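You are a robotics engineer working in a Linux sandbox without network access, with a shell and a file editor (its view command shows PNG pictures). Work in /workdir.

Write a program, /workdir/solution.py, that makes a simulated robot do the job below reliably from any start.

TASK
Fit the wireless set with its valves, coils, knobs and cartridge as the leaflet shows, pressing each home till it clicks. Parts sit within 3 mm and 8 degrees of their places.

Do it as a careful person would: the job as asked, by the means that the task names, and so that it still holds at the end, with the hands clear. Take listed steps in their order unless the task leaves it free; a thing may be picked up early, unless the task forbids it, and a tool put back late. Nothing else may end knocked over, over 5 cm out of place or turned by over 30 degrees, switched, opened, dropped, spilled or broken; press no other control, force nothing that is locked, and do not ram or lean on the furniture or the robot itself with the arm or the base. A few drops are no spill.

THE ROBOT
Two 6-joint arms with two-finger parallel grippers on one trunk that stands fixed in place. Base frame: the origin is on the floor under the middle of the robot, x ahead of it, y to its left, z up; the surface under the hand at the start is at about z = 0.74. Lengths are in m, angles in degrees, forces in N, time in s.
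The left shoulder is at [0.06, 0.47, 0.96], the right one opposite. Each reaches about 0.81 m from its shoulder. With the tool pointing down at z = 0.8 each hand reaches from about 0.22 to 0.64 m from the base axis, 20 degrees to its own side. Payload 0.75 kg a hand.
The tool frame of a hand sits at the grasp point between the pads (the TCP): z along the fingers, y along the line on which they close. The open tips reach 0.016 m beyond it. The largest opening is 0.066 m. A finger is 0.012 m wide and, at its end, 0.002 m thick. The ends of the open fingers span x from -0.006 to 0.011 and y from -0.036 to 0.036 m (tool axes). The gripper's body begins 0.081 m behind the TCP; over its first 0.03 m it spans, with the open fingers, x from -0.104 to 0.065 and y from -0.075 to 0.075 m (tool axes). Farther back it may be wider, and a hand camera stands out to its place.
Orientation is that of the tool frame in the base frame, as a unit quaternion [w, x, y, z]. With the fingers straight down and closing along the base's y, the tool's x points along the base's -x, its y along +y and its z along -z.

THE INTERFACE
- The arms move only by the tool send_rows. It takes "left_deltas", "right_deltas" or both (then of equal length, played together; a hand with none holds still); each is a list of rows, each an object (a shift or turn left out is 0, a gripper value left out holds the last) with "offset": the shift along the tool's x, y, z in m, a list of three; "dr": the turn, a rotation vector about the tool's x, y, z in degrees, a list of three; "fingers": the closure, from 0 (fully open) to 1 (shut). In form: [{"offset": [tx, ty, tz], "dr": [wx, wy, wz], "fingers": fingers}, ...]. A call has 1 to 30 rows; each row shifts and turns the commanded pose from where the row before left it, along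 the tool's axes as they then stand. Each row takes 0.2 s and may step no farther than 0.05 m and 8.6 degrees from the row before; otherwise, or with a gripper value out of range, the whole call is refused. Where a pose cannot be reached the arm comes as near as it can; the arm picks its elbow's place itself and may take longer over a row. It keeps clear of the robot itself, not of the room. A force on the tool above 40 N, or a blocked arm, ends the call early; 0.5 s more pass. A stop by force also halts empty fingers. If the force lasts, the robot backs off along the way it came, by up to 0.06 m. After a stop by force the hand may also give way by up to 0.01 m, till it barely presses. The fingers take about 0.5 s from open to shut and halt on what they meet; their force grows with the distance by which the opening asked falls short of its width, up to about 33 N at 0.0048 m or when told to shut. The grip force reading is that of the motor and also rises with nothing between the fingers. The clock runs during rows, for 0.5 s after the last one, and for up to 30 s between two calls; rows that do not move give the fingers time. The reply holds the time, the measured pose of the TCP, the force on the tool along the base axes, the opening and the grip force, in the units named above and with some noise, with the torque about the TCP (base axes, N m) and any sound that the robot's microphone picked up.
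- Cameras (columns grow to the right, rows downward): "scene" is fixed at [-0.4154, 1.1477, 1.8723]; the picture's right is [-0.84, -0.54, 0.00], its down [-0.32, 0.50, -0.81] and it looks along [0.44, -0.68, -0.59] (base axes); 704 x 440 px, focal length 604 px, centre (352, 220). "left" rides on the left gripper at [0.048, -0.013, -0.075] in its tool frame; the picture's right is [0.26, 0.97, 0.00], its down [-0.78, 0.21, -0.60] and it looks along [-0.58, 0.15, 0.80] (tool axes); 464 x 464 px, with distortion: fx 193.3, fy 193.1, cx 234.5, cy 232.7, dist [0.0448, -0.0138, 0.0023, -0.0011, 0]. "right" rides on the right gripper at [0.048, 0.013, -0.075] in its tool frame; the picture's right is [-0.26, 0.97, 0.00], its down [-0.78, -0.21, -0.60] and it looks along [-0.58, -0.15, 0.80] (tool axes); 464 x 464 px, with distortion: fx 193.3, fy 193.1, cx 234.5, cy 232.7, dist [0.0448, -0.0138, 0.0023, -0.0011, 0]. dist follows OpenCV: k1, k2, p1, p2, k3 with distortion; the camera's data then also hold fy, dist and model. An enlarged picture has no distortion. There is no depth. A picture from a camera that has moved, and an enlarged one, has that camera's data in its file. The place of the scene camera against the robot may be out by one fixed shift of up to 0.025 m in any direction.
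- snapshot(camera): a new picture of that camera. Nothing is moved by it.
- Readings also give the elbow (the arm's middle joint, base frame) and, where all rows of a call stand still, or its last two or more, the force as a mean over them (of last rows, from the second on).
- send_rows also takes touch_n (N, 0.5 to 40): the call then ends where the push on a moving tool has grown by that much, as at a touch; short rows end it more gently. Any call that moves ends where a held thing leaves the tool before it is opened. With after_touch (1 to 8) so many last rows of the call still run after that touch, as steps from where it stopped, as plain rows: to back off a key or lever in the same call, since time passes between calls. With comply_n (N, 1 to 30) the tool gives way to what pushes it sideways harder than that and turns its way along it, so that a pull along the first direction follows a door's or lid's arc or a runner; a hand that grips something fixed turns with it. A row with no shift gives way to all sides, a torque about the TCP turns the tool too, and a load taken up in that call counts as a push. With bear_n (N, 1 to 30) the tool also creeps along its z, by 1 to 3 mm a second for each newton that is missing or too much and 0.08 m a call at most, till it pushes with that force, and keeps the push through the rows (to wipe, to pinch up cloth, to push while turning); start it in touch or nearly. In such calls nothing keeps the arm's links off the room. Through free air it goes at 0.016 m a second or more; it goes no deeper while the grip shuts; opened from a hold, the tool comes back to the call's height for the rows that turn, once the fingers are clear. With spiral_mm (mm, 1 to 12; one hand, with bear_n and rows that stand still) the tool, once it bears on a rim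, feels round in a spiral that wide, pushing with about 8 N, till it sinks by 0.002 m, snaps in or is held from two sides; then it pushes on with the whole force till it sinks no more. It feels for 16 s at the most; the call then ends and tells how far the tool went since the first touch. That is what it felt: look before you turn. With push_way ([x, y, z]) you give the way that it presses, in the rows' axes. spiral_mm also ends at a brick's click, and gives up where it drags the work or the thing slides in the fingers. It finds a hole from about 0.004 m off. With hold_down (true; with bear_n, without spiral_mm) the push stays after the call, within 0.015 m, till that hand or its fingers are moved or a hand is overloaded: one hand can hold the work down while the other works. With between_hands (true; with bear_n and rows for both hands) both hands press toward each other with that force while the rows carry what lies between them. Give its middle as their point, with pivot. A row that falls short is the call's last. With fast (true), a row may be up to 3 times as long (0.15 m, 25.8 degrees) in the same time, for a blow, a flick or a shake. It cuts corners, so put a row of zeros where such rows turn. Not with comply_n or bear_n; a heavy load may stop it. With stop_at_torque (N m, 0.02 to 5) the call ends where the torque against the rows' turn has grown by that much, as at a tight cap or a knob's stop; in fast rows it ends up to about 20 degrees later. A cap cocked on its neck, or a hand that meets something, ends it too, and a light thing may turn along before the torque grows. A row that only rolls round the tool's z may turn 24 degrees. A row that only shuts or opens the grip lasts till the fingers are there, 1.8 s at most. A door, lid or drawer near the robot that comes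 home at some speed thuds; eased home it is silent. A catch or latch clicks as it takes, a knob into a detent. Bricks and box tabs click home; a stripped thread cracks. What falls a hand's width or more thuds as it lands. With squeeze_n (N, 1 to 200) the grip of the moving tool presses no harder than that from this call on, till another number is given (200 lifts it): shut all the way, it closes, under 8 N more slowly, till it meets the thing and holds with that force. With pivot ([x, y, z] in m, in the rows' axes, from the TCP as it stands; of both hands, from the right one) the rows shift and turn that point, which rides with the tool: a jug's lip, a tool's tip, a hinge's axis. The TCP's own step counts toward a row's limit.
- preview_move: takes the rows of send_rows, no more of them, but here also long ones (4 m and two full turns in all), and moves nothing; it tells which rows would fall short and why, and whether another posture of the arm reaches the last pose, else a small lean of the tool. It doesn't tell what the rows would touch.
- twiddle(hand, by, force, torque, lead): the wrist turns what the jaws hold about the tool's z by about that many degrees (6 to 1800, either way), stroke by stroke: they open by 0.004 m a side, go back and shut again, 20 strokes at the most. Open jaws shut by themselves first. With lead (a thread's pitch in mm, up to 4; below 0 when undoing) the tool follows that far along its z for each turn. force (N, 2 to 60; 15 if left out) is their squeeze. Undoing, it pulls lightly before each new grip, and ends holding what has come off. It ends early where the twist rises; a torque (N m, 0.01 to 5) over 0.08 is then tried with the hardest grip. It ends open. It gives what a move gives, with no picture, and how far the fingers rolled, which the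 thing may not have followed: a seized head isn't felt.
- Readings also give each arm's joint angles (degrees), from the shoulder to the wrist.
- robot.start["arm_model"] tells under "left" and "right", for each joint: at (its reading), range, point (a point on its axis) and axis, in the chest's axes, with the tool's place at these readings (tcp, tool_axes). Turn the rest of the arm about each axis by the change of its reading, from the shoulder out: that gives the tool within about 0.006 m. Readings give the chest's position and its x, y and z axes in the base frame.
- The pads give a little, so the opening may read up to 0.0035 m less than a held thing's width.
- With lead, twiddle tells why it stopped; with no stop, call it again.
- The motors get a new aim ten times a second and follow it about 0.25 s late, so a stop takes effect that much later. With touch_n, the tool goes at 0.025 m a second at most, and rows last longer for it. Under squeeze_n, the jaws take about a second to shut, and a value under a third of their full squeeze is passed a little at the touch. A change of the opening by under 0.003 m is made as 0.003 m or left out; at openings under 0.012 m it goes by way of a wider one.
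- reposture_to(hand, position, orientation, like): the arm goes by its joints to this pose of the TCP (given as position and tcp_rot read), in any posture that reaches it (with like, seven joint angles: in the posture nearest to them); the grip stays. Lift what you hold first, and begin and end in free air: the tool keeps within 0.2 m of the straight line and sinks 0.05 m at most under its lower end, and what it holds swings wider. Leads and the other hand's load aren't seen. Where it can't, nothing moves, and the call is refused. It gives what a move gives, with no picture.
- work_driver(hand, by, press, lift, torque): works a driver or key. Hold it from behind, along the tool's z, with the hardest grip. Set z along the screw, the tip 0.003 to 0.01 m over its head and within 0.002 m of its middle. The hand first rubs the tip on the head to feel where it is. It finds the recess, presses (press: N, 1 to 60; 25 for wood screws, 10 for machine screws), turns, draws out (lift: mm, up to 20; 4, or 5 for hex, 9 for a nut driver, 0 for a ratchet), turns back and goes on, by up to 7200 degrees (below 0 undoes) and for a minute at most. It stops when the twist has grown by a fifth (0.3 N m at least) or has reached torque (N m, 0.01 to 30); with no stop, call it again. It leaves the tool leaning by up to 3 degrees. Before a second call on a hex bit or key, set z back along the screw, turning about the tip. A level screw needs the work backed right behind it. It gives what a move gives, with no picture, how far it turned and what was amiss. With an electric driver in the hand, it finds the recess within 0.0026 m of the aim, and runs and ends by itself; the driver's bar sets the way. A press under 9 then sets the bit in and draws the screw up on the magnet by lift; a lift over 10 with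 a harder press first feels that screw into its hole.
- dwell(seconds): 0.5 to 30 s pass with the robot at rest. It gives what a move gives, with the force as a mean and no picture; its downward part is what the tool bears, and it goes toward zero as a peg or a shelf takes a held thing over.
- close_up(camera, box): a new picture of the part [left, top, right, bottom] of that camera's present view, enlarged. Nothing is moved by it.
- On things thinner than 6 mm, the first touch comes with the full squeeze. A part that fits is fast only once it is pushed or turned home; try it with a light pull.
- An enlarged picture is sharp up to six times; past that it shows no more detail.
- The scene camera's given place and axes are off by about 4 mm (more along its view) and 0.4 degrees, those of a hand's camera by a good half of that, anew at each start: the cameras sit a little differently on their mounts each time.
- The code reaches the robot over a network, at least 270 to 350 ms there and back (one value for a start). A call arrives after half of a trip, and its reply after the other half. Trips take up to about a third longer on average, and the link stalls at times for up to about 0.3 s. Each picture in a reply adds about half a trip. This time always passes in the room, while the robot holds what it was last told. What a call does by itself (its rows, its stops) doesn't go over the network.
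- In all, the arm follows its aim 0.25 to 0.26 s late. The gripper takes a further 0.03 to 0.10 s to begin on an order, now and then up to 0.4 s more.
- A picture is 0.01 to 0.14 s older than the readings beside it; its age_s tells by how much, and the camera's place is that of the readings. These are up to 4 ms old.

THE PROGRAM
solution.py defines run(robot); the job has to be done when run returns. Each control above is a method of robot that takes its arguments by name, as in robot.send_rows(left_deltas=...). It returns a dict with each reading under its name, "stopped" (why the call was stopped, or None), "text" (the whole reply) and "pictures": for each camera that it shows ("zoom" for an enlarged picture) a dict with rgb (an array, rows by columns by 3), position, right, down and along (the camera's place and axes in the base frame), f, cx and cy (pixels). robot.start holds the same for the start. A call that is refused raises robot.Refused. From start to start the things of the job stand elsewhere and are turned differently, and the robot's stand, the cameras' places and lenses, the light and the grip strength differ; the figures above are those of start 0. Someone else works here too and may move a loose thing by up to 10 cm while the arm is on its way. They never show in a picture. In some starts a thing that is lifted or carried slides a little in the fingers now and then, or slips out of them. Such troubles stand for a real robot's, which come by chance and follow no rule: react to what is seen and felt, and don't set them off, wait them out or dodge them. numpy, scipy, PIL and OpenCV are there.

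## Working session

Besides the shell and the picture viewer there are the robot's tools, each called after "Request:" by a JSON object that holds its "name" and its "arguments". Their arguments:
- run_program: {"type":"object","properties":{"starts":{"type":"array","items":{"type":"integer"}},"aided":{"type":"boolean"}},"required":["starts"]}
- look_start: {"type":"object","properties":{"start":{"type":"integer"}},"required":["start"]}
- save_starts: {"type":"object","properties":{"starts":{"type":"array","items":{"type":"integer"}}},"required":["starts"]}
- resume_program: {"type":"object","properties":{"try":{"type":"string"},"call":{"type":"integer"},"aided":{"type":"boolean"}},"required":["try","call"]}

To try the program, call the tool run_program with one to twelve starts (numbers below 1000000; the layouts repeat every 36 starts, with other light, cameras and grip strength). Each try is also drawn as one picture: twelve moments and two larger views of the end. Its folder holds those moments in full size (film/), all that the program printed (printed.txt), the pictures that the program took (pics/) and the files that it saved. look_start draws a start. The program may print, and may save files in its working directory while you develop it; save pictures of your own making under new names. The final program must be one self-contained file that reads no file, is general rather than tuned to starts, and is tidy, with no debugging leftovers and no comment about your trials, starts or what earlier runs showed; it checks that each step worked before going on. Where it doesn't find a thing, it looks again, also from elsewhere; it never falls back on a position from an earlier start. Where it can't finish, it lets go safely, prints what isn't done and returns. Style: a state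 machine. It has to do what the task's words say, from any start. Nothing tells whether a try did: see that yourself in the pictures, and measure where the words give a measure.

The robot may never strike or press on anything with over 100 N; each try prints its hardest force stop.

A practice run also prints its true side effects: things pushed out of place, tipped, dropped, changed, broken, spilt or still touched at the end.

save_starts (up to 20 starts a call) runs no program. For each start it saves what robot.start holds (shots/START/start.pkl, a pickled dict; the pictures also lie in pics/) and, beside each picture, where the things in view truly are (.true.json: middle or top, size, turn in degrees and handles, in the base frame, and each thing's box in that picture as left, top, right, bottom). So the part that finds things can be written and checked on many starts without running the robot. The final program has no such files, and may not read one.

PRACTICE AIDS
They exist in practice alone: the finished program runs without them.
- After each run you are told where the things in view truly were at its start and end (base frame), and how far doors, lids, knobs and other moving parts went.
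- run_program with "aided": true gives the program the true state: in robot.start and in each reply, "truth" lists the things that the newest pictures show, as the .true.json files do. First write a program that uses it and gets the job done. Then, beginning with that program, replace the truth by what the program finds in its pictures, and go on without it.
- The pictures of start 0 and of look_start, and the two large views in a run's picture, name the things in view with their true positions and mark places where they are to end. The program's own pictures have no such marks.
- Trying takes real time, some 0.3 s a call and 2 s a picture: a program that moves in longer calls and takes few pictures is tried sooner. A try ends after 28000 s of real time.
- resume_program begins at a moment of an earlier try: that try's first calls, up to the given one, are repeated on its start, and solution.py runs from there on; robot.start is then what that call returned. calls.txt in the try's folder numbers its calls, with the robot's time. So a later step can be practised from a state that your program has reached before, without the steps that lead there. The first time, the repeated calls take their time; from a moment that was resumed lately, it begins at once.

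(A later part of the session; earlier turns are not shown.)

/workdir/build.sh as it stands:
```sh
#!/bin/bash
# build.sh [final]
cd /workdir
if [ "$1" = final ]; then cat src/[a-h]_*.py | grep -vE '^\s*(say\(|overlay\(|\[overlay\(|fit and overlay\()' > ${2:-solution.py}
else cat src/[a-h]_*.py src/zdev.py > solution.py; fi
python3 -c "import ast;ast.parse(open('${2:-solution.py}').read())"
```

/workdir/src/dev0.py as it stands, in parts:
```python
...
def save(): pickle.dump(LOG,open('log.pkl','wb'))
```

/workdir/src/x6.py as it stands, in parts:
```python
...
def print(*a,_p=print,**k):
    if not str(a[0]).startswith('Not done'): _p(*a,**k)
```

```bash
cd /workdir && sed -n 250,480p src/g_job.py
```

```text
            if norm(apply(thing.local, kind.middle) - gripped) > 4 * MM and move.entered:
                break
            aside = -lean * lever * (lever > 0.03)
            if norm(aside) > 1.2 * MM:
                aside = -arm.steer(np.zeros(3), arm.tool[:3, 3] + aside, free=False)
        if arm.clicked and kind is VALVE:
            arm.settle(tip, 21, keep)
        arm.press(tip, 0)
        return self.let_go

    def let_go(self):
        """Leave the part standing in its seat, and see how it stands."""
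        arm, move, seat, thing = self.arm, self.move, self.move.seat, self.held
        self.scene.put(thing, seat, inverse(move.radio @ seat.local) @ thing.T)
        self.held, seat.clicked, seat.proud = None, arm.clicked, False
        arm.grip(move.width + 12 * MM)
        arm.straight(moved(arm.tool, HOVER * UP))
        self.check_seat(seat, move.radio)
        return self.plan

    def push_home(self):
        """Push a part that stands in its seat home with the fingertips."""
        scene = self.scene
        seat = next(seat for seat in scene.next_seats() if seat.thing)
        arm, goal = push_pose(scene, self.arms, seat)
        self.travel(arm, moved(goal, 35 * MM * UP))
        arm.grip(seat.kind.push_width)
        arm.straight(moved(goal, 18 * MM * UP))
        seat.pushes += 1
        thing, kind, radio = seat.thing, seat.kind, self.check_seat(seat)
        if seat.home:
            arm.straight(moved(goal, 35 * MM * UP))
            return self.plan
        top, seated_top = apply(radio @ thing.local, kind.top), apply(radio @ seat.local, kind.top)
        for height in (12, 7, 3, 0):
            arm.steer(FINGERTIPS, top + height * MM * UP, free=height > 4)
        arm.clicked = False
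        arm.bear_down(FINGERTIPS, 31, top[2] - seated_top[2] + 7 * MM, np.clip(seated_top - top, -4 * MM, 4 * MM))
        height = apply(arm.tool, FINGERTIPS)[2] - seated_top[2]
        seat.clicked, seat.proud = seat.clicked or arm.clicked, False
        say('   PUSHED height %.1f' % (height / MM), arm.clicked)
        arm.ease_off(25 * MM)
        self.check_seat(seat, radio)
        if not seat.home and (height < -6 * MM or seat.pushes > 2):
            scene.vacate(seat)
            self.setbacks += 1
            if height < -6 * MM:
                self.lose(thing)
        return self.plan

    def lay_down(self):
        """Put the part on the table, where it can be taken better."""
        arm, thing, scene = self.arm, self.held, self.scene
        goal = lay_pose(scene, arm, thing, self.move)
        self.travel(arm, moved(goal, HOVER * way_up(goal)))
        self.check_hold()
        arm.straight(moved(goal, 18 * MM * way_up(goal)))
        for height in range(12, -12, -2):
            miss = arm.steer(np.zeros(3), goal[:3, 3] + height * MM * UP, free=height > 7)
            say('   lay', height, miss / MM, arm.force)
            if miss[2] > (2.5 if height < 7 else 6) * MM:
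                break
        arm.grip(self.move.width + 16 * MM)
        self.held = None
        thing.fix(lambda: np.eye(4), thing.T)
        arm.straight(moved(arm.tool, HOVER * way_up(goal)))
        self.setbacks += 0.5
        if not scene.confirm(arm, thing):
            self.lose(thing)
        return self.plan

    def inspect(self):
        """Look once more at every seat."""
        for seat in self.scene.seats:
            if seat not in self.inspected:
                self.inspected.add(seat)
                if self.face(self.scene.place_of(seat)[:3, 3], 0):
                    self.check_seat(seat)
        return self.plan if self.scene.next_seats() else self.finish

    def recover(self):
        """Get clear after a setback, and go on with what the hand still holds."""
        arm, move = self.arm, self.move
        if self.held and (move.entered or arm.clicked and move.radio is not None):
            return self.let_go
        if self.held:
            arm.grip(0)
        if self.held and arm.width < move.width - 7 * MM:
            self.lose(self.held)
            self.held = None
        if not self.held:
            arm.grip(min(arm.width + 12 * MM, OPEN))
        if arm.halted:
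            arm.retreat()
        if self.scene.room(without=self.held).clearance(arm, arm.q[None], arm.width)[0] < 0.04:
            arm.rise(HOVER)
        if self.scene.doubted:
            return self.relocate
        if not self.held:
            return self.plan
        move.setbacks += 1
        return self.carry if move.spot is None and move.setbacks < 3 else self.lay_down

    def relocate(self):
        """Look for the set from higher up."""
        self.scene.doubted = False
        for arm, goal in self.lookouts([self.arm] if self.held else self.arms):
            self.travel(arm, goal)
            if self.scene.sight_set(arm.look()):
                break
        return self.recover

    def finish(self):
        """Leave nothing in the hands and take them clear of the work."""
        if self.held and self.setbacks <= MOST_SETBACKS + 1:
            self.lay_down()
        for arm in self.arms:
            self.park(arm, inward=30 * DEG)
        return None

    # ---- what the states share

    @staticmethod
    def lookouts(arms):
        """Tool poses from which these arms' cameras overlook their side of the table."""
        for arm in arms:
            side = np.sign(arm.shoulder[1])
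            for x, y, z, tilt, yaw in LOOKOUTS:
                y = side * y - (0.06 if y > 0.2 else 0.03) * (side < 0)
                yield arm, pose(leaning(tilt, turns(2, side * yaw)), (x, y, z))

    def park(self, arm, inward=0.0):
        goal = PARKED - np.eye(6)[0] * inward * np.sign(arm.shoulder[1])
        if np.abs(arm.q - goal).max() > 10 * DEG:
            arm.glide(self.scene.room().route(arm, goal, arm.width))

    def travel(self, arm, goal):
        """Move one arm to a tool pose, with the other one out of the way."""
        if arm is not self.arm or not self.scene.things:
            self.arm = self.arms[arm is self.arms[0]]
            self.park(self.arm)
        self.arm, load = arm, np.zeros((0, 4))
        if self.held:
            load = np.c_[apply(self.held.local, self.held.kind.balls[:, :3]), self.held.kind.balls[:, 3]]
        arm.glide(self.scene.room(without=self.held).route(arm, arm.joints_for(goal), arm.width, load))
        say('   arrived', (arm.tool[:3, 3] - goal[:3, 3]) / MM)

    def face(self, point, variant, arms=()):
        """Point a camera at a place, if any of these arms can."""
        arm, goal = lookout(self.scene, arms or self.arms, point, variant)
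        if arm:
            self.travel(arm, goal)
            arm.grip(OPEN)
        return arm is not None

    def lose(self, thing):
        """Forget where a part is, and note where to look for it first."""
        self.setbacks += 0.5
        self.leads = [(thing.kind, thing.middle * (1, 1, 0) + TABLE_Z * UP)] * 3
        self.scene.things = [other for other in self.scene.things if other is not thing]

    def check_hold(self):
        """Measure how the part sits in the fingers."""
        arm, thing, kind = self.arm, self.held, self.held.kind
        if arm.width < self.move.width - 7 * MM:
            raise Trouble(f"the {kind.name} slipped out")
        view = arm.look(thing.middle, 1.2 * kind.size + 0.02)
        others, frame = self.scene.others(view, thing), pose(arm.tool[:3, :3], thing.middle)
        fit = match([view], kind, thing.T, (4, 2.5, 4, 3, 7, 3), others, frame, kind is KNOB)
        if merit(fit) < 0.62:
            slid = match([view], kind, thing.T, (9, 3, 9, 8, 20, 8), others, frame, kind is not VALVE)
            fit = match_anew(view, kind, max(fit, slid, key=merit), others)
        say('held', view.n, mm(inverse(frame) @ fit.T @ inverse(thing.T) @ frame), 'merit %.2f' % merit(fit))
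        overlay('held', view, [(kind.shape, fit.T, others)])
        if merit(fit) > 0.3:
            thing.fix(thing.base, fit.T)

    def sight_seat(self):
        """The seat's pose as the camera shows it now, turned to suit the held part, which is measured too."""
        arm, thing, seat, scene = self.arm, self.held, self.move.seat, self.scene
        kind = thing.kind
        if arm.width < self.move.width - 7 * MM:
            raise Trouble(f"the {kind.name} slipped out")
        views, radio = scene.sight_round(arm, apply(scene.place_of(seat), kind.tip) + 0.02 * UP, 0.1, self.move.radio)
        self.move.radio = radio
        others = scene.others(views[0], thing, radio)
        spread = np.r_[np.array([3, 2, 3]) * MM, np.array([3, 5, 3]) * DEG]
        fit = Fit(views, kind.shape, thing.T, spread, others, 2 * MM, pose(arm.tool[:3, :3], thing.middle))
        pins, in_sight = fit.support_of(kind.marks)
        aloft = thing.T[2, 3] > (radio @ seat.local)[2, 3] + kind.travel + 4 * MM
        if kind is VALVE and aloft and (pins < 0.3 or in_sight < 8):
            fit = match(views, kind, fit.T, (2, 2, 2, 2, 2, 2), others)
            say('   respun %.2f %d' % (pins, in_sight), mm(inverse(thing.T) @ fit.T), fit.support_of(kind.marks))
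        if fit.support < 0.5:
            self.check_hold()
        else:
            thing.fix(thing.base, fit.T)
        [overlay('seat', v, [(kind.shape, thing.T, others), (RADIO.shape, radio, scene.others(v, RADIO))]) for v in views]
        places = radio @ seat.local @ kind.symmetry
        place = places[np.argmax(likeness_of_turns(places, thing.T))]
        say('   off', views[1].n, mm(inverse(place) @ thing.T), 'sup %.2f' % fit.support, 'force', arm.force)
        return place

    def check_seat(self, seat, radio=None):
        """Measure how the part stands in its seat, and give the set's pose; one that stands proud is not home."""
        scene, thing, kind = self.scene, seat.thing, seat.kind
        views, radio = scene.sight_round(self.arm, thing.middle, 1.3 * kind.size + 0.02, radio)
        others, place = scene.others(views[0], thing, radio), radio @ seat.local
        fit = match_seated(views, kind, place, others)
        if merit(fit) < 0.5:
            askew = match(views[::-1], kind, radio @ thing.local, (1.5, 1.5, 4, 4, 4, 2), others, place)
            fit = max(fit, askew, key=merit)
        off = to_step(inverse(place) @ fit.T)
        say('   CHECK', kind.name, views[1].n, mm(inverse(place) @ fit.T), 'merit %.2f' % merit(fit), 'clicked', seat.clicked)
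        overlay('check', views[1], [(kind.shape, fit.T, others), (RADIO.shape, radio, scene.others(views[1], RADIO))])
        if merit(fit) > 0.5 and norm(off[:2]) < 3 * MM:
            scene.put(thing, seat, inverse(place) @ fit.T)
            seat.proud = off[2] > 9 * MM and merit(fit) > 0.65
        return radio


def run(robot):
    Job(robot).run()
```

```bash
cd /workdir && cat runs/060_start117/printed.txt | head; wc -l runs/060_start117/calls.txt; sed -n 1,3p runs/060_start117/calls.txt | cut -c1-200; ls runs/060_start117/pics | wc -l; python3 - <<'E'
from PIL import Image
import glob
fs=sorted(glob.glob('runs/060_start117/film/*.png'))
ims=[Image.open(f) for f in fs]
print(ims[0].size)
sel=[0,3,4,5,6,7,8,9]
W,H=ims[0].size
box=(int(W*0.25),int(H*0.25),int(W*0.75),int(H*0.75))
w,h=660,412
m=Image.new('RGB',(w*2,h*4))
for i,k in enumerate(sel):
    m.paste(ims[k].crop(box).resize((w,h),Image.LANCZOS),((i%2)*w,(i//2)*h))
m.save('v/m.png')
E
```

```text
1281 runs/060_start117/calls.txt
1 3.1 s send_rows
2 4.9 s send_rows
3 5.2 s close_up
1388
(640, 400)
```

View /workdir/v/m.png

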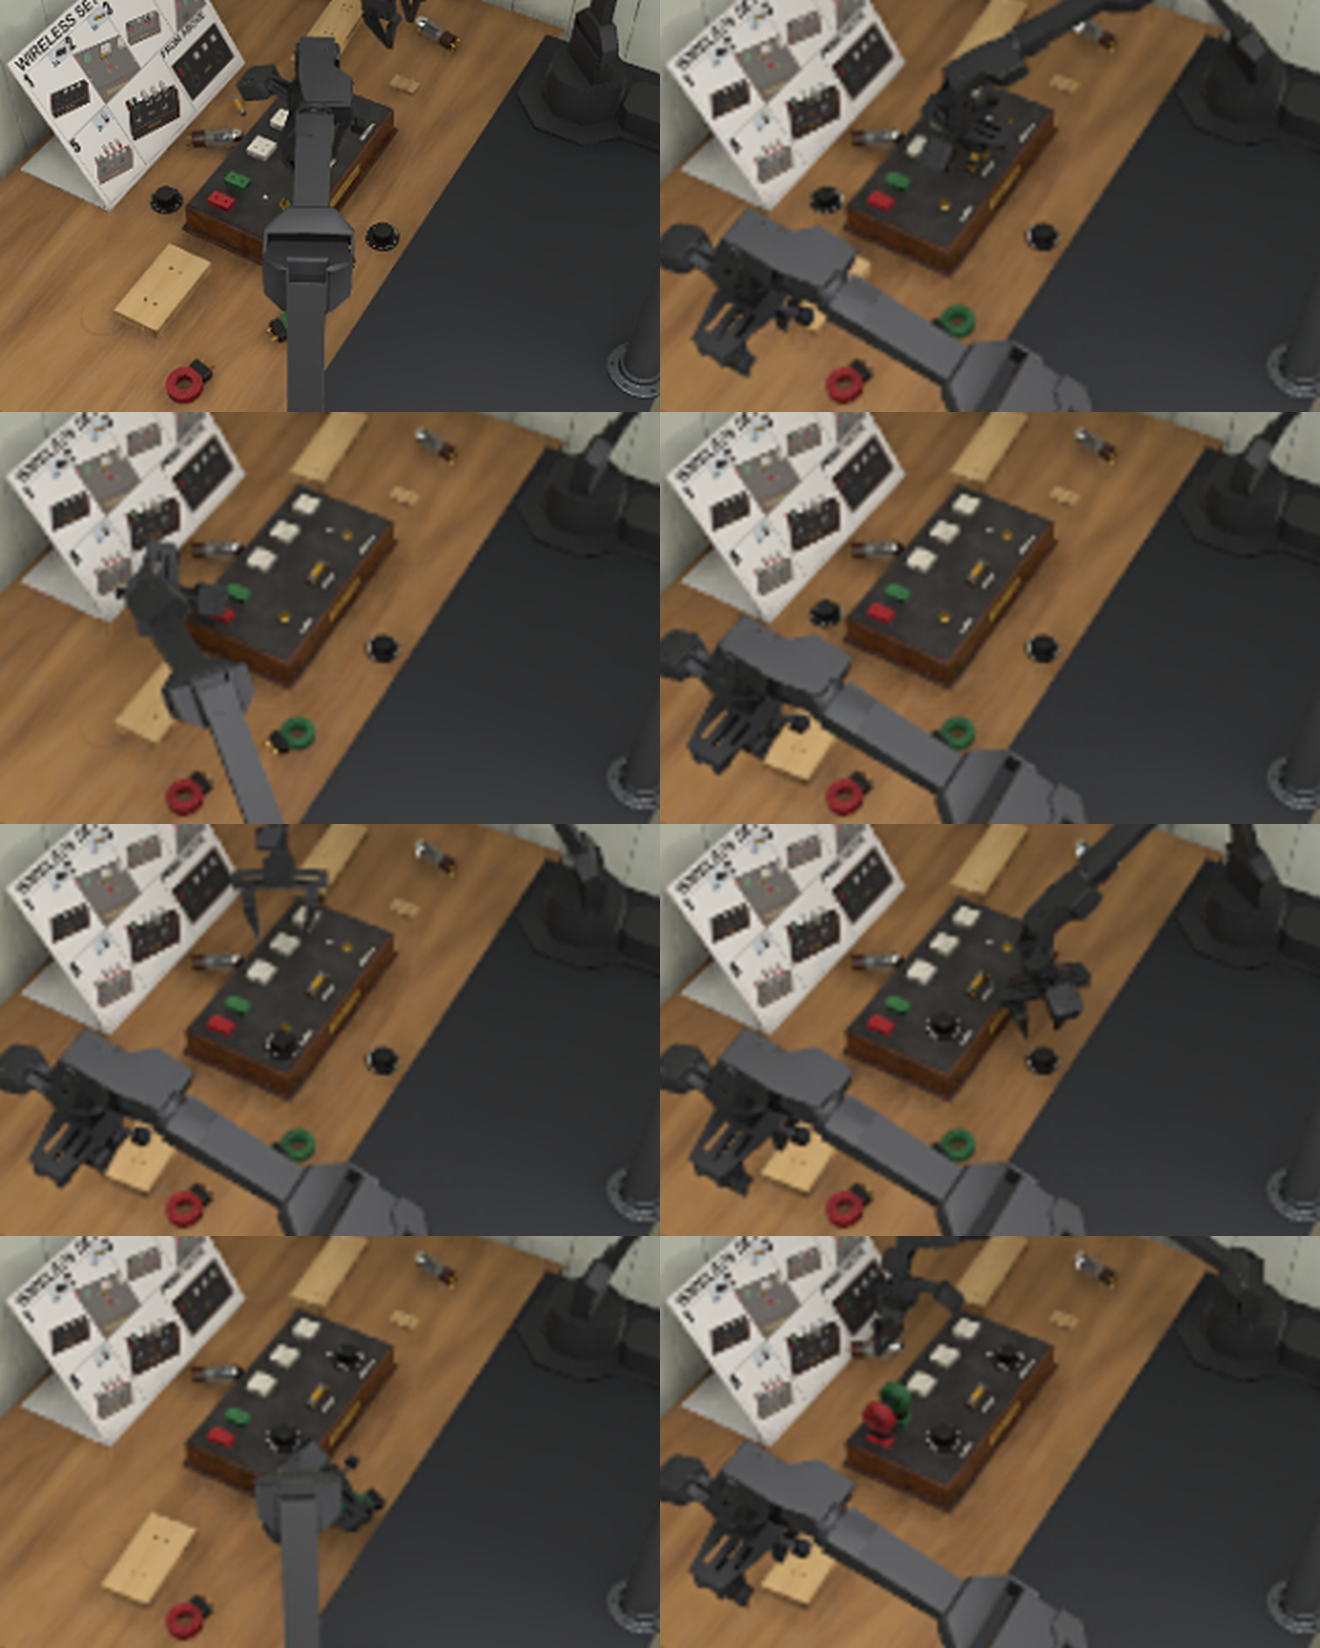

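```bash
cd /workdir && cat src/zdev.py; awk '$2>235 && $2<430' runs/060_start117/calls.txt | awk '{printf "%s:%s:%s ", $1,$2,substr($4,1,2)}'; echo; ls runs/060_start117/pics | head -5; cat runs/060_start117/pics/$(ls runs/060_start117/pics | grep json | sed -n 200p); cat show.py
```

```text
# ---- development hooks
import pickle, time, sys, traceback
np.set_printoptions(precision=1,suppress=True,linewidth=170)
LOG=[];T0=time.process_time()
def mm(T): s=to_step(T);return np.r_[s[:3]/MM,s[3:]/DEG]
def say(*a): print(*a,file=open('trace.txt','a'))
_look=Arm.look
def look(self,at=None,size=0.0):
    v=_look(self,at,size);v.n=len(LOG);LOG.append(dict(side=self.side,read=v.read,errors=self.errors.copy(),width=v.width,T=v.T,f=v.f,centre=v.centre,jpg=cv2.imencode('.jpg',v.rgb,[1,96])[1]));return v
Arm.look=look
def overlay(name,view,pairs):
    LOG[view.n]['poses']=[T for _,T,_ in pairs]
    im=np.ascontiguousarray(view.rgb.copy())
    for shape,T,others in pairs:
        e=Edges(view,shape,T,others)
        if len(e.points)<2: continue
        at,sure=e.search(T,2.5)
        for a,b,s in zip(e.pixels(T),at,sure):
            x,y=np.rint(a).astype(int);im[max(y,0):y+1,max(x,0):x+2]=(0,255,255) if s>.3 and norm(a-b)<1.5 else (255,0,255)
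    cv2.imwrite('o%03d_%s.jpg'%(view.n,name.replace(' ','')),im[...,::-1])
_measure=Scene.measure
def measure(self,arm,kind,guess,thing=None):
    v,f=_measure(self,arm,kind,guess,thing);LOG[v.n].update(kind=kind.name,guess=guess,fit=f.T,merit=merit(f),bodies=[(k.name,T) for k,T in self.bodies(thing)])
    say('  measure',v.n,kind.name,apply(f.T,kind.middle)/MM,'merit %.2f'%merit(f),'known' if thing else '');overlay(kind.name,v,[(kind.shape,f.T,self.others(v,thing))]);return v,f
Scene.measure=measure
_cal=Scene.calibrate
def calibrate(self,views,fit):
    d=mm(inverse(self.calibration.T)@fit.T) if self.calibration.places else 0;_cal(self,views,fit);say('  calib',views[0].n,views[0].arm.side,'%.2f %d'%(fit.support,fit.count),d,views[0].arm.errors/np.r_[[DEG]*6,[MM]*3,[DEG]*3])
Scene.calibrate=calibrate
MOVES=[]
_call=Arm.call
def call(self,control,**k):
    r=_call(self,control,**k)
    extra=[l for l in r['text'].splitlines() if l.startswith(('heard','stopped')) or 'reach' in l]
    if extra: say('  reply',extra)
    return r
Arm.call=call
_note=Arm.note
def note(self,reply):
    _note(self,reply);self.time=reply['time']
    if hasattr(self,'aim'):
        f=sys._getframe(2);names=[]
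        while f and len(names)<4: names.append(f.f_code.co_name);f=f.f_back
        MOVES.append(dict(side=self.side,t=self.time,aim=self.aim.copy(),read=self.read.copy(),lead=SAG,force=self.force,width=self.width,names=names))
Arm.note=note
_run=run
def run(robot):
    try: _run(robot)
    except Exception: traceback.print_exc(file=sys.stdout)
    finally: pickle.dump(LOG,open('views.pkl','wb'));pickle.dump(MOVES,open('moves.pkl','wb'));say('cpu',time.process_time()-T0)
PLANS=[]
_pinit=Planner.__init__
def pinit(self,scene,arms,things,seats):
    PLANS.append(dict(things=[(t.kind.name,t.T,scene.seats.index(t.seat) if t.seat else None) for t in scene.things],home=[s.home for s in scene.seats],bounds=scene.bounds.copy(),place=scene.calibration.places[-1],
        arms=[(a.errors.copy(),a.read.copy(),list(a.mishaps)) for a in arms],pick=[scene.things.index(t) for t in things],seats=[scene.seats.index(s) for s in seats]))
    pickle.dump(PLANS,open('plans.pkl','wb'));say('  planner',len(PLANS)-1);_pinit(self,scene,arms,things,seats)
Planner.__init__=pinit
_steer=Arm.steer
def steer(self,*a,**k):
    self.miss=_steer(self,*a,**k);return self.miss
Arm.steer=steer
184:235.3:se 185:236.5:se 186:238.3:se 187:240.1:se 188:241.9:se 189:243.8:se 190:245.6:se 191:247.4:se 192:249.2:se 193:250.8:se 194:251.1:cl 195:251.5:cl 196:260.9:se 197:267.8:se 198:268.8:se 199:270.0:se 200:270.3:cl 201:272.1:se 202:273.7:se 203:275.1:se 204:276.3:se 205:277.5:se 206:282.1:se 207:284.5:se 208:291.2:se 209:296.4:se 210:297.9:se 211:298.1:cl 212:298.8:cl 213:300.2:cl 214:300.9:cl 215:301.6:cl 216:302.1:cl 217:302.7:cl 218:304.4:cl 219:307.2:cl 220:311.0:cl 221:313.0:cl 222:317.1:cl 223:327.9:se 224:334.8:se 225:335.8:se 226:337.0:se 227:337.3:cl 228:338.9:se 229:340.5:se 230:342.0:se 231:343.2:se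 232:344.4:se 233:348.8:se 234:351.2:se 235:357.8:se 236:363.1:se 237:364.1:se 238:364.4:cl 239:365.1:cl 240:366.5:cl 241:367.2:cl 242:367.8:cl 243:368.5:cl 244:369.1:cl 245:370.0:cl 246:371.1:cl 247:373.3:cl 248:374.9:cl 249:377.8:cl 250:381.1:cl 251:392.1:se 252:399.0:se 253:400.0:se 254:401.2:se 255:401.4:cl 256:403.2:se 257:404.8:se 258:406.2:se 259:407.5:se 260:408.7:se 261:413.1:se 262:415.5:se 263:422.2:se 264:427.4:se 265:428.4:se 266:428.7:cl 267:429.4:cl 
000_left.json
000_left.png
000_right.json
000_right.png
000_scene.json
{"position": [0.6299, -0.6437, 0.8945], "right": [-0.2333, -0.9467, -0.2222], "down": [-0.9563, 0.182, 0.2288], "along": [-0.1762, 0.2659, -0.9478], "f": 198.7, "cx": 230.0, "cy": 232.2, "age_s": 0.024}#!/usr/bin/env python3
# show.py cols run:n,n,n run:n ...   (raw views, or overlay where there is one with prefix o)
import sys,pickle,glob,cv2,numpy as np
ims=[];lab=[]
for a in sys.argv[2:]:
    run,ns=a.split(':');L=pickle.load(open(f'/workdir/runs/{run}/views.pkl','rb'))
    for n in ns.split(','):
        o=glob.glob(f'/workdir/runs/{run}/o{int(n):03d}_*.jpg')
        im=cv2.imread(o[0])[...,::-1] if o else cv2.imdecode(L[int(n)]['jpg'],1)
        ims.append(cv2.resize(np.ascontiguousarray(im),(400,400),interpolation=cv2.INTER_AREA));lab.append(run.split('_')[1][5:]+':'+n)
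cols=int(sys.argv[1]);W=np.zeros((400*((len(ims)+cols-1)//cols),400*cols,3),'u1')
for k,i in enumerate(ims):
    cv2.putText(i,lab[k],(4,16),0,.55,(255,255,0),1,cv2.LINE_AA);W[400*(k//cols):400*(k//cols)+400,400*(k%cols):400*(k%cols)+400]=i
cv2.imwrite('/workdir/v/m.png',W[...,::-1])
```

```bash
cd /workdir && cat src/d_arm.py
```

```text
# ---------------------------------------------------------------- one arm

class Trouble(Exception):
    """A step did not work; the state machine looks again and retries."""


OPEN = 66 * MM
ROW_TIME = 0.2
FAST, SLOW, CREEP = 0.16, 0.06, 0.015
SAG = np.array([0, -0.6, -0.7, 0, -0.3, 0]) * DEG
FRICTION = np.array([0.22, 0.58, 0.37, 0.11, 0.08, 0.2]) * DEG
STIFFNESS = np.array([55, 265, 227, 70, 90, 10.4])
HARD_LOW = np.array([-170, -100, 15, -174, 6, -174]) * DEG
HARD_HIGH = np.array([170, 69.5, 175, 174, 125, 174]) * DEG


class Arm:
    """Moves by joint angles. q are true angles: the readings plus the errors that calibration has found."""

    def __init__(self, robot, side):
        sign = 1 if side == "right" else -1
        self.robot, self.side = robot, side
        self.shoulder = np.array([0.06, -0.47 * sign, 0.96])
        self.signs = np.array([sign, 1, 1, sign, 1, sign])
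        self.nominal_mount = pose(rot(2, (90 + 14.85 * sign) * DEG) @ rot(0, -36.65 * DEG),
                                  np.array([47.7, 12.7 * sign, -75]) * MM)
        self.errors = np.zeros(12)
        self.clicked, self.pops, self.mishaps, self.drags = False, [], [], []
        self.note(robot.start)
        self.aim = self.read + SAG
        self.trail, self.halted = self.aim[None], False

    def note(self, reply):
        """Take the readings over; the position refines the rounded joint angles."""
        q = np.delete(reply[self.side + "_joint angles"], 2) * DEG * self.signs
        J = self.jacobian(q)[:3]
        miss = reply[self.side + "_position"] - forward(self.shoulder, q)[:3, 3]
        self.read = q + J.T @ np.linalg.solve(J @ J.T + 0.01 * np.eye(3), miss)
        self.width, self.force = reply[self.side + "_width"], np.array(reply[self.side + "_wrist_force"])

    def jacobian(self, q, point=None):
        T, elbow, wrist, axes = links(self.shoulder, q)
        pivots = np.array([self.shoulder, self.shoulder, elbow, wrist, wrist, wrist])
        return np.c_[np.cross(axes, (T[:3, 3] if point is None else point) - pivots), axes].T

    @property
    def q(self):
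        return self.read + self.errors[:6]

    @property
    def tool(self):
        return forward(self.shoulder, self.q)

    @property
    def mount(self):
        return self.nominal_mount @ from_step(self.errors[6:])

    def camera(self, read, errors):
        return forward(self.shoulder, read + errors[:6]) @ self.nominal_mount @ from_step(errors[6:])

    def call(self, control, **arguments):
        try:
            reply = control(**arguments)
        except self.robot.Refused as refusal:
            raise Trouble(f"a call was refused: {refusal}") from None
        for line in reply["text"].splitlines():
            for sound in re.findall("snap|click|pop", line) if line.startswith("heard") else ():
                self.clicked, here = sound != "pop", self.tool[:2, 3]
                self.pops = [pop for pop in self.pops if norm(pop - here) > 30 * MM] + [here] * (sound == "pop")
        return reply

    def send(self, rows, **options):
        reply = self.call(self.robot.send_rows, **{self.side + "_deltas": rows}, **options)
        self.note(reply)
        reason = reply["stopped"] or "out of reach" in reply["text"] and "out of reach"
        if reason:
            self.aim, self.halted = self.read.copy(), "left the tool" not in reason
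            raise Trouble(f"the {self.side} arm was stopped: {reason}")

    def rows_between(self, first, second):
        """The steps of the tool between joint aims, and how many rows each of them needs."""
        steps = to_step(inverse(forward(self.shoulder, first)) @ forward(self.shoulder, second))
        return steps, 1 + np.maximum(norm(steps[..., :3]) / 0.045, norm(steps[..., 3:]) / (7.5 * DEG)).astype(int)

    def play(self, aims):
        """One row for each set of joint aims, or more where one would be too long."""
        aims = np.vstack([self.aim, np.clip(aims, HARD_LOW, HARD_HIGH)])
        counts = self.rows_between(aims[:-1], aims[1:])[1]
        aims = np.concatenate([np.linspace(a, b, count + 1)[1:] for a, b, count in zip(aims, aims[1:], counts)])
        for batch in batches(aims, 30):
            steps = self.rows_between(np.vstack([self.aim, batch[:-1]]), batch)[0]
            self.trail = np.vstack([self.trail[-200:], batch])
            self.send([{"offset": step[:3].tolist(), "dr": (step[3:] / DEG).tolist()} for step in steps])
            self.aim = batch[-1]

    def retreat(self):
        """After a stop, go back the way that the arm came, in one bold step."""
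        steps, counts = self.rows_between(self.read, self.trail)
        back = np.argmin(norm(steps * np.repeat([1, 0.3], 3)))
        while back > 0 and counts[back - 1] == 1:
            back -= 1
        self.halted, aim, self.trail = False, self.trail[back], self.trail[:back + 1]
        self.play([aim, aim])

    def glide(self, path, speed=FAST):
        """Follow a path of joint angles from here, leading each joint by its sag and friction."""
        corners = np.vstack([self.q, path])
        fine = np.concatenate([np.linspace(a, b, 20, endpoint=False) for a, b in zip(corners, corners[1:])]
                              + [corners[-1:]])
        poses = forward(self.shoulder, fine)
        steps = to_step(inverse(poses[:-1]) @ poses[1:])
        turn = np.maximum(norm(steps[:, 3:]), np.abs(np.diff(fine, axis=0)).max(1))
        rows = np.r_[0, np.cumsum(np.maximum(norm(steps[:, :3]), turn * 0.28) / (speed * ROW_TIME) + 1e-9)]
        count = int(np.ceil(rows[-1]))
        marks = np.r_[0, 0.4, np.arange(1, count), count - 0.4, count] * rows[-1] / count
        points = np.stack([np.interp(marks, rows, angles) for angles in fine.T], 1)
        way = np.diff(points, axis=0)
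        way = np.clip(way / np.maximum(0.1 * np.abs(way).max(1, keepdims=True), 1e-9), -1, 1)
        aims = points[1:] - self.errors[:6] + SAG + FRICTION * way
        self.play(np.vstack([aims, aims[-1]]))
        self.learn(way[-1] * (np.abs(way[-1]) == 1) * (np.abs(corners[-1] - corners[-2]) > 2 * FRICTION))

    def learn(self, way):
        """Correct the record of the aim: a joint that has just turned this way trails it by its sag and friction."""
        trail = self.aim - self.read - SAG
        error = trail - np.where(way != 0, way * FRICTION, np.clip(trail, -FRICTION, FRICTION))
        self.aim = self.aim - error / max(1, norm(self.jacobian(self.aim)[:3] @ error) / (12 * MM))

    def steer(self, point, goal, free=True):
        """Shift a point of the hand (tool frame) to the goal.

        The commanded turn stays as it is, since the motors follow pure shifts best; friction is allowed for.
        """
        start, here = self.read.copy(), apply(self.tool, point)
        J, spread = self.jacobian(self.q, here)[:3], np.linalg.inv(self.jacobian(self.aim))[:, :3]
        by = np.zeros(3)
        for _ in range(150):
            pull = self.aim + spread @ by - SAG - start
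            turn = pull - np.clip(pull, -FRICTION, FRICTION)
            by += 0.5 * (goal - here - J @ turn)
        rows = int(np.ceil(norm(goal - here) / (SLOW * ROW_TIME)))
        shifts = np.linspace(0, by, rows + 1)[1:]
        aims = solve(self.shoulder, moved(forward(self.shoulder, self.aim), shifts))
        if not np.isfinite(aims).all() or norm(by) > norm(goal - here) + 0.03:
            raise Trouble(f"the {self.side} arm cannot reach there")
        self.play(np.vstack([aims, aims[-1]]))
        if free:
            self.learn(np.sign(turn) * ((self.read - start) * np.sign(turn) > 0.06 * DEG))
        return apply(self.tool, point) - goal

    def slant(self):
        """A sideways part for a descent, such that all big joints keep turning and their friction is known."""
        sides = 0.35 * rot(2, np.arange(0, 360, 10) * DEG)[:, 0]
        rates = (UP + sides) @ np.linalg.inv(self.jacobian(self.q))[:3, :3].T
        return sides[np.argmax(np.min(np.abs(rates) * (1, 1, 0.7), 1))]

    def turns_for(self, point, step):
        """The joint turns that shift a point of the hand and turn the hand by this small step (base axes)."""
        weights = np.repeat([1, 0.2], 3)
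        J = self.jacobian(self.q, apply(self.tool, point)) * weights[:, None]
        return np.linalg.solve(J.T @ J + 0.01 ** 2 * np.eye(6), J.T @ (step * weights))

    def give(self, q, point, force):
        """How far the joints' aims have to lead for a point of the hand to push down with this force."""
        return self.jacobian(q, apply(forward(self.shoulder, q), point))[:3].T @ (-force * UP) / STIFFNESS

    def press(self, point, force, keep=None):
        """Push straight down at a point of the hand, which keeps the turn and plumb line that it has in the pose keep.

        Each joint's aim leads by its share of the force; only the shoulder is driven past its friction.
        """
        keep, give = self.tool if keep is None else keep, self.give(self.q, point, force)
        aside = (apply(keep, point) - apply(self.tool, point)) * (1, 1, 0)
        astray = np.r_[aside, to_step(keep @ inverse(self.tool))[3:]]
        aim = (self.read + self.turns_for(point, astray) + SAG + give
               + np.clip(give, -FRICTION, FRICTION) * (np.arange(6) == 1))
        self.play(np.vstack([np.linspace(self.aim, aim, 4)[1:], aim, aim]))

    def draw(self, point, path, force):
        """Follow these tool poses while a point of the hand presses down."""
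        self.glide([q + self.give(q, point, force) for q in self.joints_for(path)], 2 * CREEP)

    def bear_down(self, point, most, way, aside=0):
        """Press ever harder, leaning that far aside, till something clicks or the point has sunk that far."""
        start, keep = apply(self.tool, point), moved(self.tool, aside)
        for force in range(7, most + 1, 3):
            if self.clicked or apply(self.tool, point)[2] < start[2] - way:
                break
            self.press(point, force, keep)
            say('      press', force, (apply(self.tool, point) - start) / MM, self.force, mm(inverse(keep) @ self.tool)[3:])
        self.press(point, 1, keep)
        return keep

    def settle(self, point, force, keep):
        """Lead the hand back to the pose keep, then press round in a shrinking circle, so that a part stands flat."""
        floor = self.tool[2, 3] - 3 * MM
        for _ in range(3):
            if self.tool[2, 3] > floor:
                self.press(point, force, moved(keep, keep[:3, 3] - self.tool[:3, 3]))
        if self.tool[2, 3] > floor:
            J = self.jacobian(self.q, apply(self.tool, point))[:2]
            circle = rot(2, np.arange(24) * 45 * DEG)[:, :2, 0] * np.linspace(12 * MM, 0, 24)[:, None]
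            self.play(self.aim + circle @ np.linalg.solve(J / STIFFNESS @ J.T, J / STIFFNESS))
        self.press(point, 1)

    def ease_off(self, height):
        """Stop pressing and go straight up."""
        self.press(np.zeros(3), 0)
        self.steer(np.zeros(3), self.tool[:3, 3] + height * UP)

    def rise(self, height):
        """Go up, or as much up as the joints allow."""
        self.glide([self.q + self.turns_for(np.zeros(3), np.r_[height * UP, 0, 0, 0])], SLOW)

    def joints_for(self, T):
        q = solve(self.shoulder, T)
        if not np.all(np.abs(np.clip(q - self.errors[:6], HARD_LOW, HARD_HIGH) - q + self.errors[:6]) < 1.5 * DEG):
            raise Trouble(f"the {self.side} arm cannot reach there")
        return q

    def straight(self, T, speed=SLOW):
        self.glide(self.joints_for(between(self.tool, T, np.linspace(0, 1, 7)[1:])), speed)

    def grip(self, width, **options):
        self.send([{"fingers": float(np.clip(1 - width / OPEN, 0, 1))}], **options)

    def look(self, at=None, size=0.0):
        """The camera's whole view, or an enlarged one of that size round a point."""
        camera, frame = self.camera(self.read, self.errors), np.array([0, 0, 464, 464])
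        if at is not None:
            spot = apply(inverse(camera), at)
            half = np.clip(193 * size / 2 / max(spot[2], 0.03), 39, 232)
            middle = np.clip(232 + 193 * spot[:2] / max(spot[2], 0.03), half, 464 - half)
            frame = np.r_[middle - half, middle + half].round()
        view = View(self.call(self.robot.close_up, camera=self.side, box=[int(n) for n in frame])["pictures"]["zoom"])
        view.T, view.arm, view.read, view.width = camera, self, self.read.copy(), self.width
        return view


class Calibration:
    """The arms' joint and camera errors and the set's place, from all sightings of the set."""

    ARM_DOUBT = np.r_[np.array([1.5, 1.5, 1.5, 3, 2, 3]) * DEG, [2 * MM] * 3, [0.25 * DEG] * 3]
    MODEL_DOUBT = np.r_[[0.8 * MM] * 3, [0.2 * DEG] * 3]

    def __init__(self, arms):
        self.arms, self.sightings, self.places = arms, [], []

    @staticmethod
    def standing(place):
        return pose(rot(2, place[..., 2]), place * (1, 1, 0) + TABLE_Z * UP)

    @property
    def T(self):
        return self.standing(self.places[-1])

    def count(self, arm):
        """How often this arm has seen the set."""
        return sum(self.arms[sighting[0]] is arm for sighting in self.sightings)

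    def add(self, view, fit, set_moved):
        if set_moved or not self.places:
            self.places.append(np.r_[fit.T[:2, 3], heading(fit.T[:3, 0])])
        camera = inverse(fit.T) @ view.T
        R, p = camera[:3, :3], camera[:3, 3]
        carry = np.block([[R, np.cross(p, R.T).T], [np.zeros((3, 3)), R]]) * self.MODEL_DOUBT
        whiten = np.linalg.inv(np.linalg.cholesky(np.linalg.inv(fit.stiffness) + carry @ carry.T))
        self.sightings.append((self.arms.index(view.arm), len(self.places) - 1, view.read, inverse(camera), whiten))
        which, place, read, seen, whiten = (np.array(column) for column in zip(*self.sightings))

        def residuals(x):
            errors = x[:24].reshape(2, 12)
            cameras = np.stack([arm.camera(read, e) for arm, e in zip(self.arms, errors)])[which, np.arange(len(read))]
            miss = to_step(inverse(self.standing(x[24:].reshape(-1, 3)[place])) @ cameras @ seen)
            miss = (whiten @ miss[..., None])[..., 0]
            miss /= (1 + (norm(miss)[:, None] / 5) ** 2) ** 0.3
            return np.r_[miss.ravel(), (errors / self.ARM_DOUBT).ravel()]

        x = least_squares(residuals, np.concatenate([arm.errors for arm in self.arms] + self.places),
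                          x_scale=0.01, max_nfev=30).x
        self.arms[0].errors, self.arms[1].errors, self.places = x[:12], x[12:24], list(x[24:].reshape(-1, 3))
```

```bash
cd /workdir && ls runs/060_start117/pics | grep png | sed -n 90,160p | tr '\n' ' '; cat insp.py
```

```text
1044_zoom.png 1045_zoom.png 1046_zoom.png 1047_zoom.png 1048_zoom.png 1049_zoom.png 1050_zoom.png 1051_zoom.png 1052_zoom.png 1056_zoom.png 1057_zoom.png 1058_zoom.png 1059_zoom.png 1060_zoom.png 1061_zoom.png 1062_zoom.png 1063_zoom.png 1064_zoom.png 1065_zoom.png 1069_zoom.png 1070_zoom.png 1071_zoom.png 1072_zoom.png 1073_zoom.png 1074_zoom.png 1075_zoom.png 1076_zoom.png 1077_zoom.png 1078_zoom.png 107_zoom.png 1082_zoom.png 1083_zoom.png 1084_zoom.png 1085_zoom.png 1086_zoom.png 1087_zoom.png 108_zoom.png 1092_zoom.png 1093_zoom.png 1094_zoom.png 1095_zoom.png 1096_zoom.png 1097_zoom.png 1098_zoom.png 1099_zoom.png 1100_zoom.png 1101_zoom.png 1102_zoom.png 1103_zoom.png 1107_zoom.png 1108_zoom.png 1109_zoom.png 1110_zoom.png 1111_zoom.png 1112_zoom.png 1113_zoom.png 1114_zoom.png 1115_zoom.png 1116_zoom.png 1120_zoom.png 1121_zoom.png 1122_zoom.png 1123_zoom.png 1124_zoom.png 1125_zoom.png 1129_zoom.png 112_zoom.png 1130_zoom.png 1131_zoom.png 1132_zoom.png 1133_zoom.png #!/usr/bin/env python3
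import sys,glob,cv2,numpy as np
rows=[]
for run in sys.argv[1:]:
    fs=sorted(glob.glob('/workdir/runs/%s/pics/*_zoom.png'%run),key=lambda f:int(f.split('/')[-1].split('_')[0]))[-16:]
    ims=[cv2.resize(cv2.imread(f),(330,330)) for f in fs[1::2]];cv2.putText(ims[0],run,(4,16),0,.6,(0,255,255),1)
    rows+=[np.hstack(ims[:4]),np.hstack(ims[4:])]
cv2.imwrite('/workdir/v/m.png',np.vstack(rows))
```

```bash
cd /workdir && cat > pc.py <<'E'
#!/usr/bin/env python3
# pc.py cols RUN_startN call,call,...  (pictures of these close_up calls)
import sys,glob,cv2,numpy as np
run=sys.argv[2];cols=int(sys.argv[1])
calls=[l.split() for l in open(f'/workdir/runs/{run}/calls.txt')]
cu=[int(c[0]) for c in calls if c[3]=='close_up']
fs=sorted(glob.glob(f'/workdir/runs/{run}/pics/*_zoom.png'),key=lambda f:int(f.split('/')[-1].split('_')[0]))
print(len(cu),len(fs))
ims=[]
for n in sys.argv[3].split(','):
    f=fs[cu.index(int(n))];im=cv2.resize(cv2.imread(f),(440,440),interpolation=cv2.INTER_AREA);cv2.putText(im,n+' '+f.split('/')[-1],(4,16),0,.55,(0,255,255),1);ims.append(im)
while len(ims)%cols: ims.append(ims[0]*0)
cv2.imwrite('/workdir/v/m.png',np.vstack([np.hstack(ims[i:i+cols]) for i in range(0,len(ims),cols)]))
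E
chmod +x pc.py; ./pc.py 3 060_start117 200,211,227,238,255,266
```

```text
691 691
```

View /workdir/v/m.png

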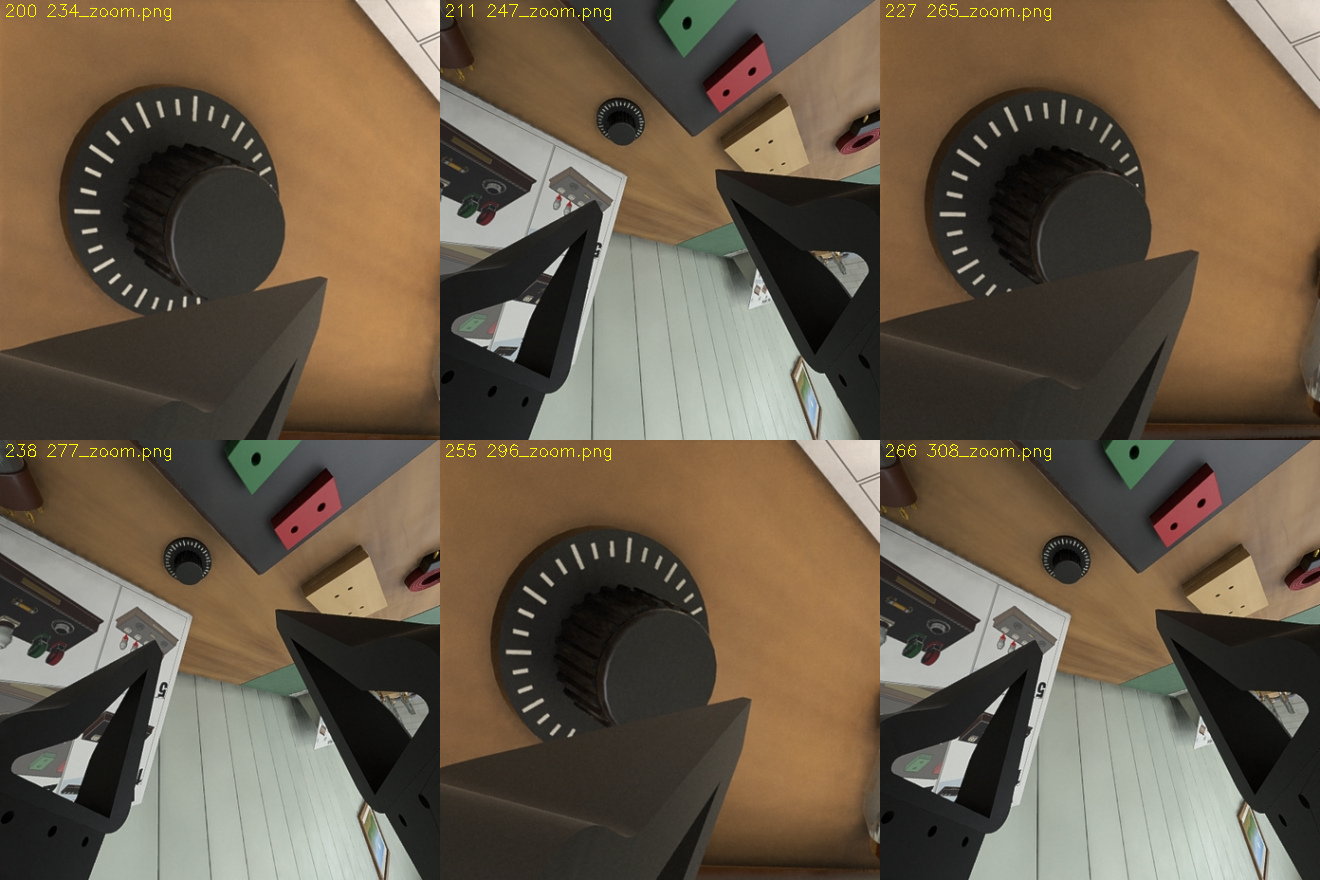

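```bash
cd /workdir && ./build.sh
```

```text
(no output)
```

Request:
{"name": "run_program", "arguments": {"starts": [117]}}

```text
start 117: the program ran to its end; ended at 1837 s after 1205 calls; force stops 0; side effects: none; picture: runs/061_start117/film.png
truly, at the start (base frame, m): wireless set middle [0.44, -0.146, 0.782], turned -90.0 degrees; radio valve middle [0.635, -0.613, 0.758], turned -69.0 degrees; radio valve middle [0.604, -0.151, 0.758], turned -42.0 degrees; radio valve middle [0.386, -0.593, 0.758], turned 95.0 degrees; red coil middle [0.369, 0.278, 0.749], turned 77.0 degrees; green coil middle [0.29, 0.122, 0.749], turned -120.0 degrees; tuning knob middle [0.249, -0.107, 0.751], turned 55.0 degrees; tuning knob middle [0.604, 0.001, 0.751], turned 169.0 degrees; yellow cartridge middle [0.616, -0.249, 0.746], turned 142.0 degrees; coil block middle [0.495, 0.164, 0.752], turned -90.0 degrees; cartridge rest middle [0.38, -0.446, 0.746], turned -90.0 degrees
truly, at the end (base frame, m): wireless set middle [0.44, -0.146, 0.782], turned -90.0 degrees; radio valve middle [0.49, -0.276, 0.857], turned 180.0 degrees; radio valve middle [0.49, -0.126, 0.857], turned 180.0 degrees; radio valve middle [0.49, -0.201, 0.857], turned -90.0 degrees; red coil middle [0.485, 0.006, 0.847], turned 90.0 degrees; green coil middle [0.485, -0.043, 0.847], turned 89.0 degrees; tuning knob middle [0.395, -0.251, 0.821], turned -20.0 degrees; tuning knob middle [0.395, -0.041, 0.821], turned 80.0 degrees; yellow cartridge middle [0.395, -0.147, 0.816], turned -90.0 degrees; cartridge rest middle [0.38, -0.446, 0.746], turned -90.0 degrees
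```

```bash
cd /workdir && grep -n "MOVE\|TROUBLE\|coil block\|on handle\|drawn" runs/061_start117/trace.txt | head -70 | cut -c1-200
```

```text
9:  measure 3 coil block [499.5 158.9 752.5] merit 1.00 
10:  measure 4 coil block [495.2  89.2 752.5] merit 0.47 
24:  measure 15 coil block [486.6 114.9 753.1] merit 0.44 
35:  measure 23 coil block [449.9  68.  752.5] merit 0.00 
48:  measure 33 coil block [225.6 -67.  754.1] merit 0.05 
49:  measure 34 coil block [239.    6.8 754.3] merit 0.01 
64:  measure 46 coil block [498.3  93.  751.5] merit 0.56 
77:  measure 56 coil block [ 563.3 -530.7  743.5] merit 0.65 
78:  measure 57 coil block [ 558.1 -464.3  743.9] merit 0.68 
91:  measure 67 coil block [ 563.5 -463.4  745.7] merit 0.78 
92:  measure 68 coil block [ 557.6 -409.8  755.3] merit 0.11 
101:   coil block [498.2 163.  752.5] 1.00 
148:  measure 86 coil block [499.2 116.  752.3] merit 0.55 
156:   coil block [498.8 162.6 751.8] 1.00 
169:MOVE cartridge right 0.6 [ 617.9 -254.8  744.6] 
172:  measure 94 coil block [ 568.9 -229.   752.3] merit 0.00 
173:  measure 95 coil block [ 625.4 -234.9  749.8] merit 0.28 
240:MOVE knob left 5.7 [606.   -1.6 749.9] drag [-12.2  68.9   0. ]
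244:   on handle [ 0.5 -0.9  3.3] [-4.8  4.4  3.7]
245:   drawn [ 8.9 -5.7 -7. ]
250:  measure 125 coil block [498.8  94.5 751.1] merit 0.54 
264:MOVE knob left 7.7 [607.2  -2.6 751.7] drag [-12.2  68.9   0. ]
268:   on handle [ 0.9 -2.   5.2] [-8.9  4.1  6.3]
269:   drawn [ 6.4 -4.  -6.3]
274:  measure 140 coil block [498.6 121.6 750.9] merit 0.53 
286:MOVE knob right 9.0 [606.6  -3.6 750.8] drag [ 12.2 -68.9   0. ]
290:   on handle [ 0.2 -0.2  0.1] [-11.9  -9.    4. ]
291:   drawn [8.8 6.7 2.4]
297:  measure 154 coil block [ 551.  -122.7  754.1] merit 0.08 
313:MOVE knob right 6.4 [611.3 -66.1 748.8] 
316:  measure 169 coil block [562.8  14.1 750.5] merit 0.01 
368:MOVE knob right 0.0 [ 250.9 -108.4  750.3] 
371:  measure 195 coil block [216.6 -36.  754.5] merit 0.11 
372:  measure 196 coil block [ 163.6 -209.9  757.1] merit 0.30 
552:MOVE green coil left 0.6 [292.3 122.3 750. ] 
555:  measure 267 coil block [494.3 162.6 748.7] merit 1.00 known
556:  measure 268 coil block [464.3 116.3 759. ] merit 0.22 
570:TROUBLE the left arm was stopped: stopped in row 7 (left hand): the held thing left the tool; the commanded pose is now the measured one
576:  measure 278 coil block [498.2 231.5 751.9] merit 0.37 
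589:MOVE green coil left 2.0 [292.5 106.1 747.5] transfer
593:  measure 291 coil block [244.7 -30.  754.4] merit 0.14 
621:MOVE green coil left 0.0 [319.4 147.3 748.7] 
624:  measure 302 coil block [375.9 104.3 749.3] merit 0.01 
625:  measure 303 coil block [190.5 216.3 755.7] merit 0.01 
706:MOVE red coil left 0.0 [370.2 280.8 748.5] 
709:  measure 341 coil block [490.7 221.1 755.8] merit 0.21 
710:  measure 342 coil block [493.3 169.9 749.4] merit 1.00 known
762:MOVE valve right 3.6 [ 603.2 -154.8  757.3] transfer
766:  measure 367 coil block [619.2 -97.9 753.5] merit 0.09 
767:  measure 368 coil block [ 583.9 -150.8  752.7] merit 0.20 
798:MOVE valve right 0.0 [ 268.  -401.8  758.7] 
801:  measure 381 coil block [ 264.8 -411.5  752.5] merit 0.00 
802:  measure 382 coil block [ 207.5 -315.   750.2] merit 0.08 
905:MOVE valve right 0.0 [ 380.5 -594.3  755.8] 
908:  measure 430 coil block [ 586.4 -637.1  755.5] merit 0.00 
909:  measure 431 coil block [ 218.3 -718.8  755.3] merit 0.06 
1003:  measure 476 coil block [469.  108.  754.8] merit 0.02 
1016:  measure 487 coil block [494.2  94.3 752.8] merit 0.53 
1029:  measure 498 coil block [ 561.5 -463.2  748.7] merit 0.86 
1030:  measure 499 coil block [ 555.3 -391.5  749.5] merit 0.43 
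1036:  measure 503 coil block [206.6 408.6 753.2] merit 0.13 
1037:  measure 504 coil block [510.4 214.2 755.1] merit 0.02 
1050:  measure 515 coil block [ 264.6 -748.9  752.9] merit 0.00 
1051:  measure 516 coil block [ 182.  -758.6  755.6] merit 0.07 
1062:  measure 525 coil block [496.3 165.8 752.1] merit 1.00 known
1063:  measure 526 coil block [495.4  95.4 752.6] merit 0.49 
1072:  measure 533 coil block [ 556.8 -469.6  742.2] merit 0.75 
1073:  measure 534 coil block [ 551.4 -394.9  741.7] merit 0.25 
1078:  measure 537 coil block [494.9 235.8 751.9] merit 0.36 
1084:  measure 541 coil block [ 564.1 -463.3  740.7] merit 0.88 
```

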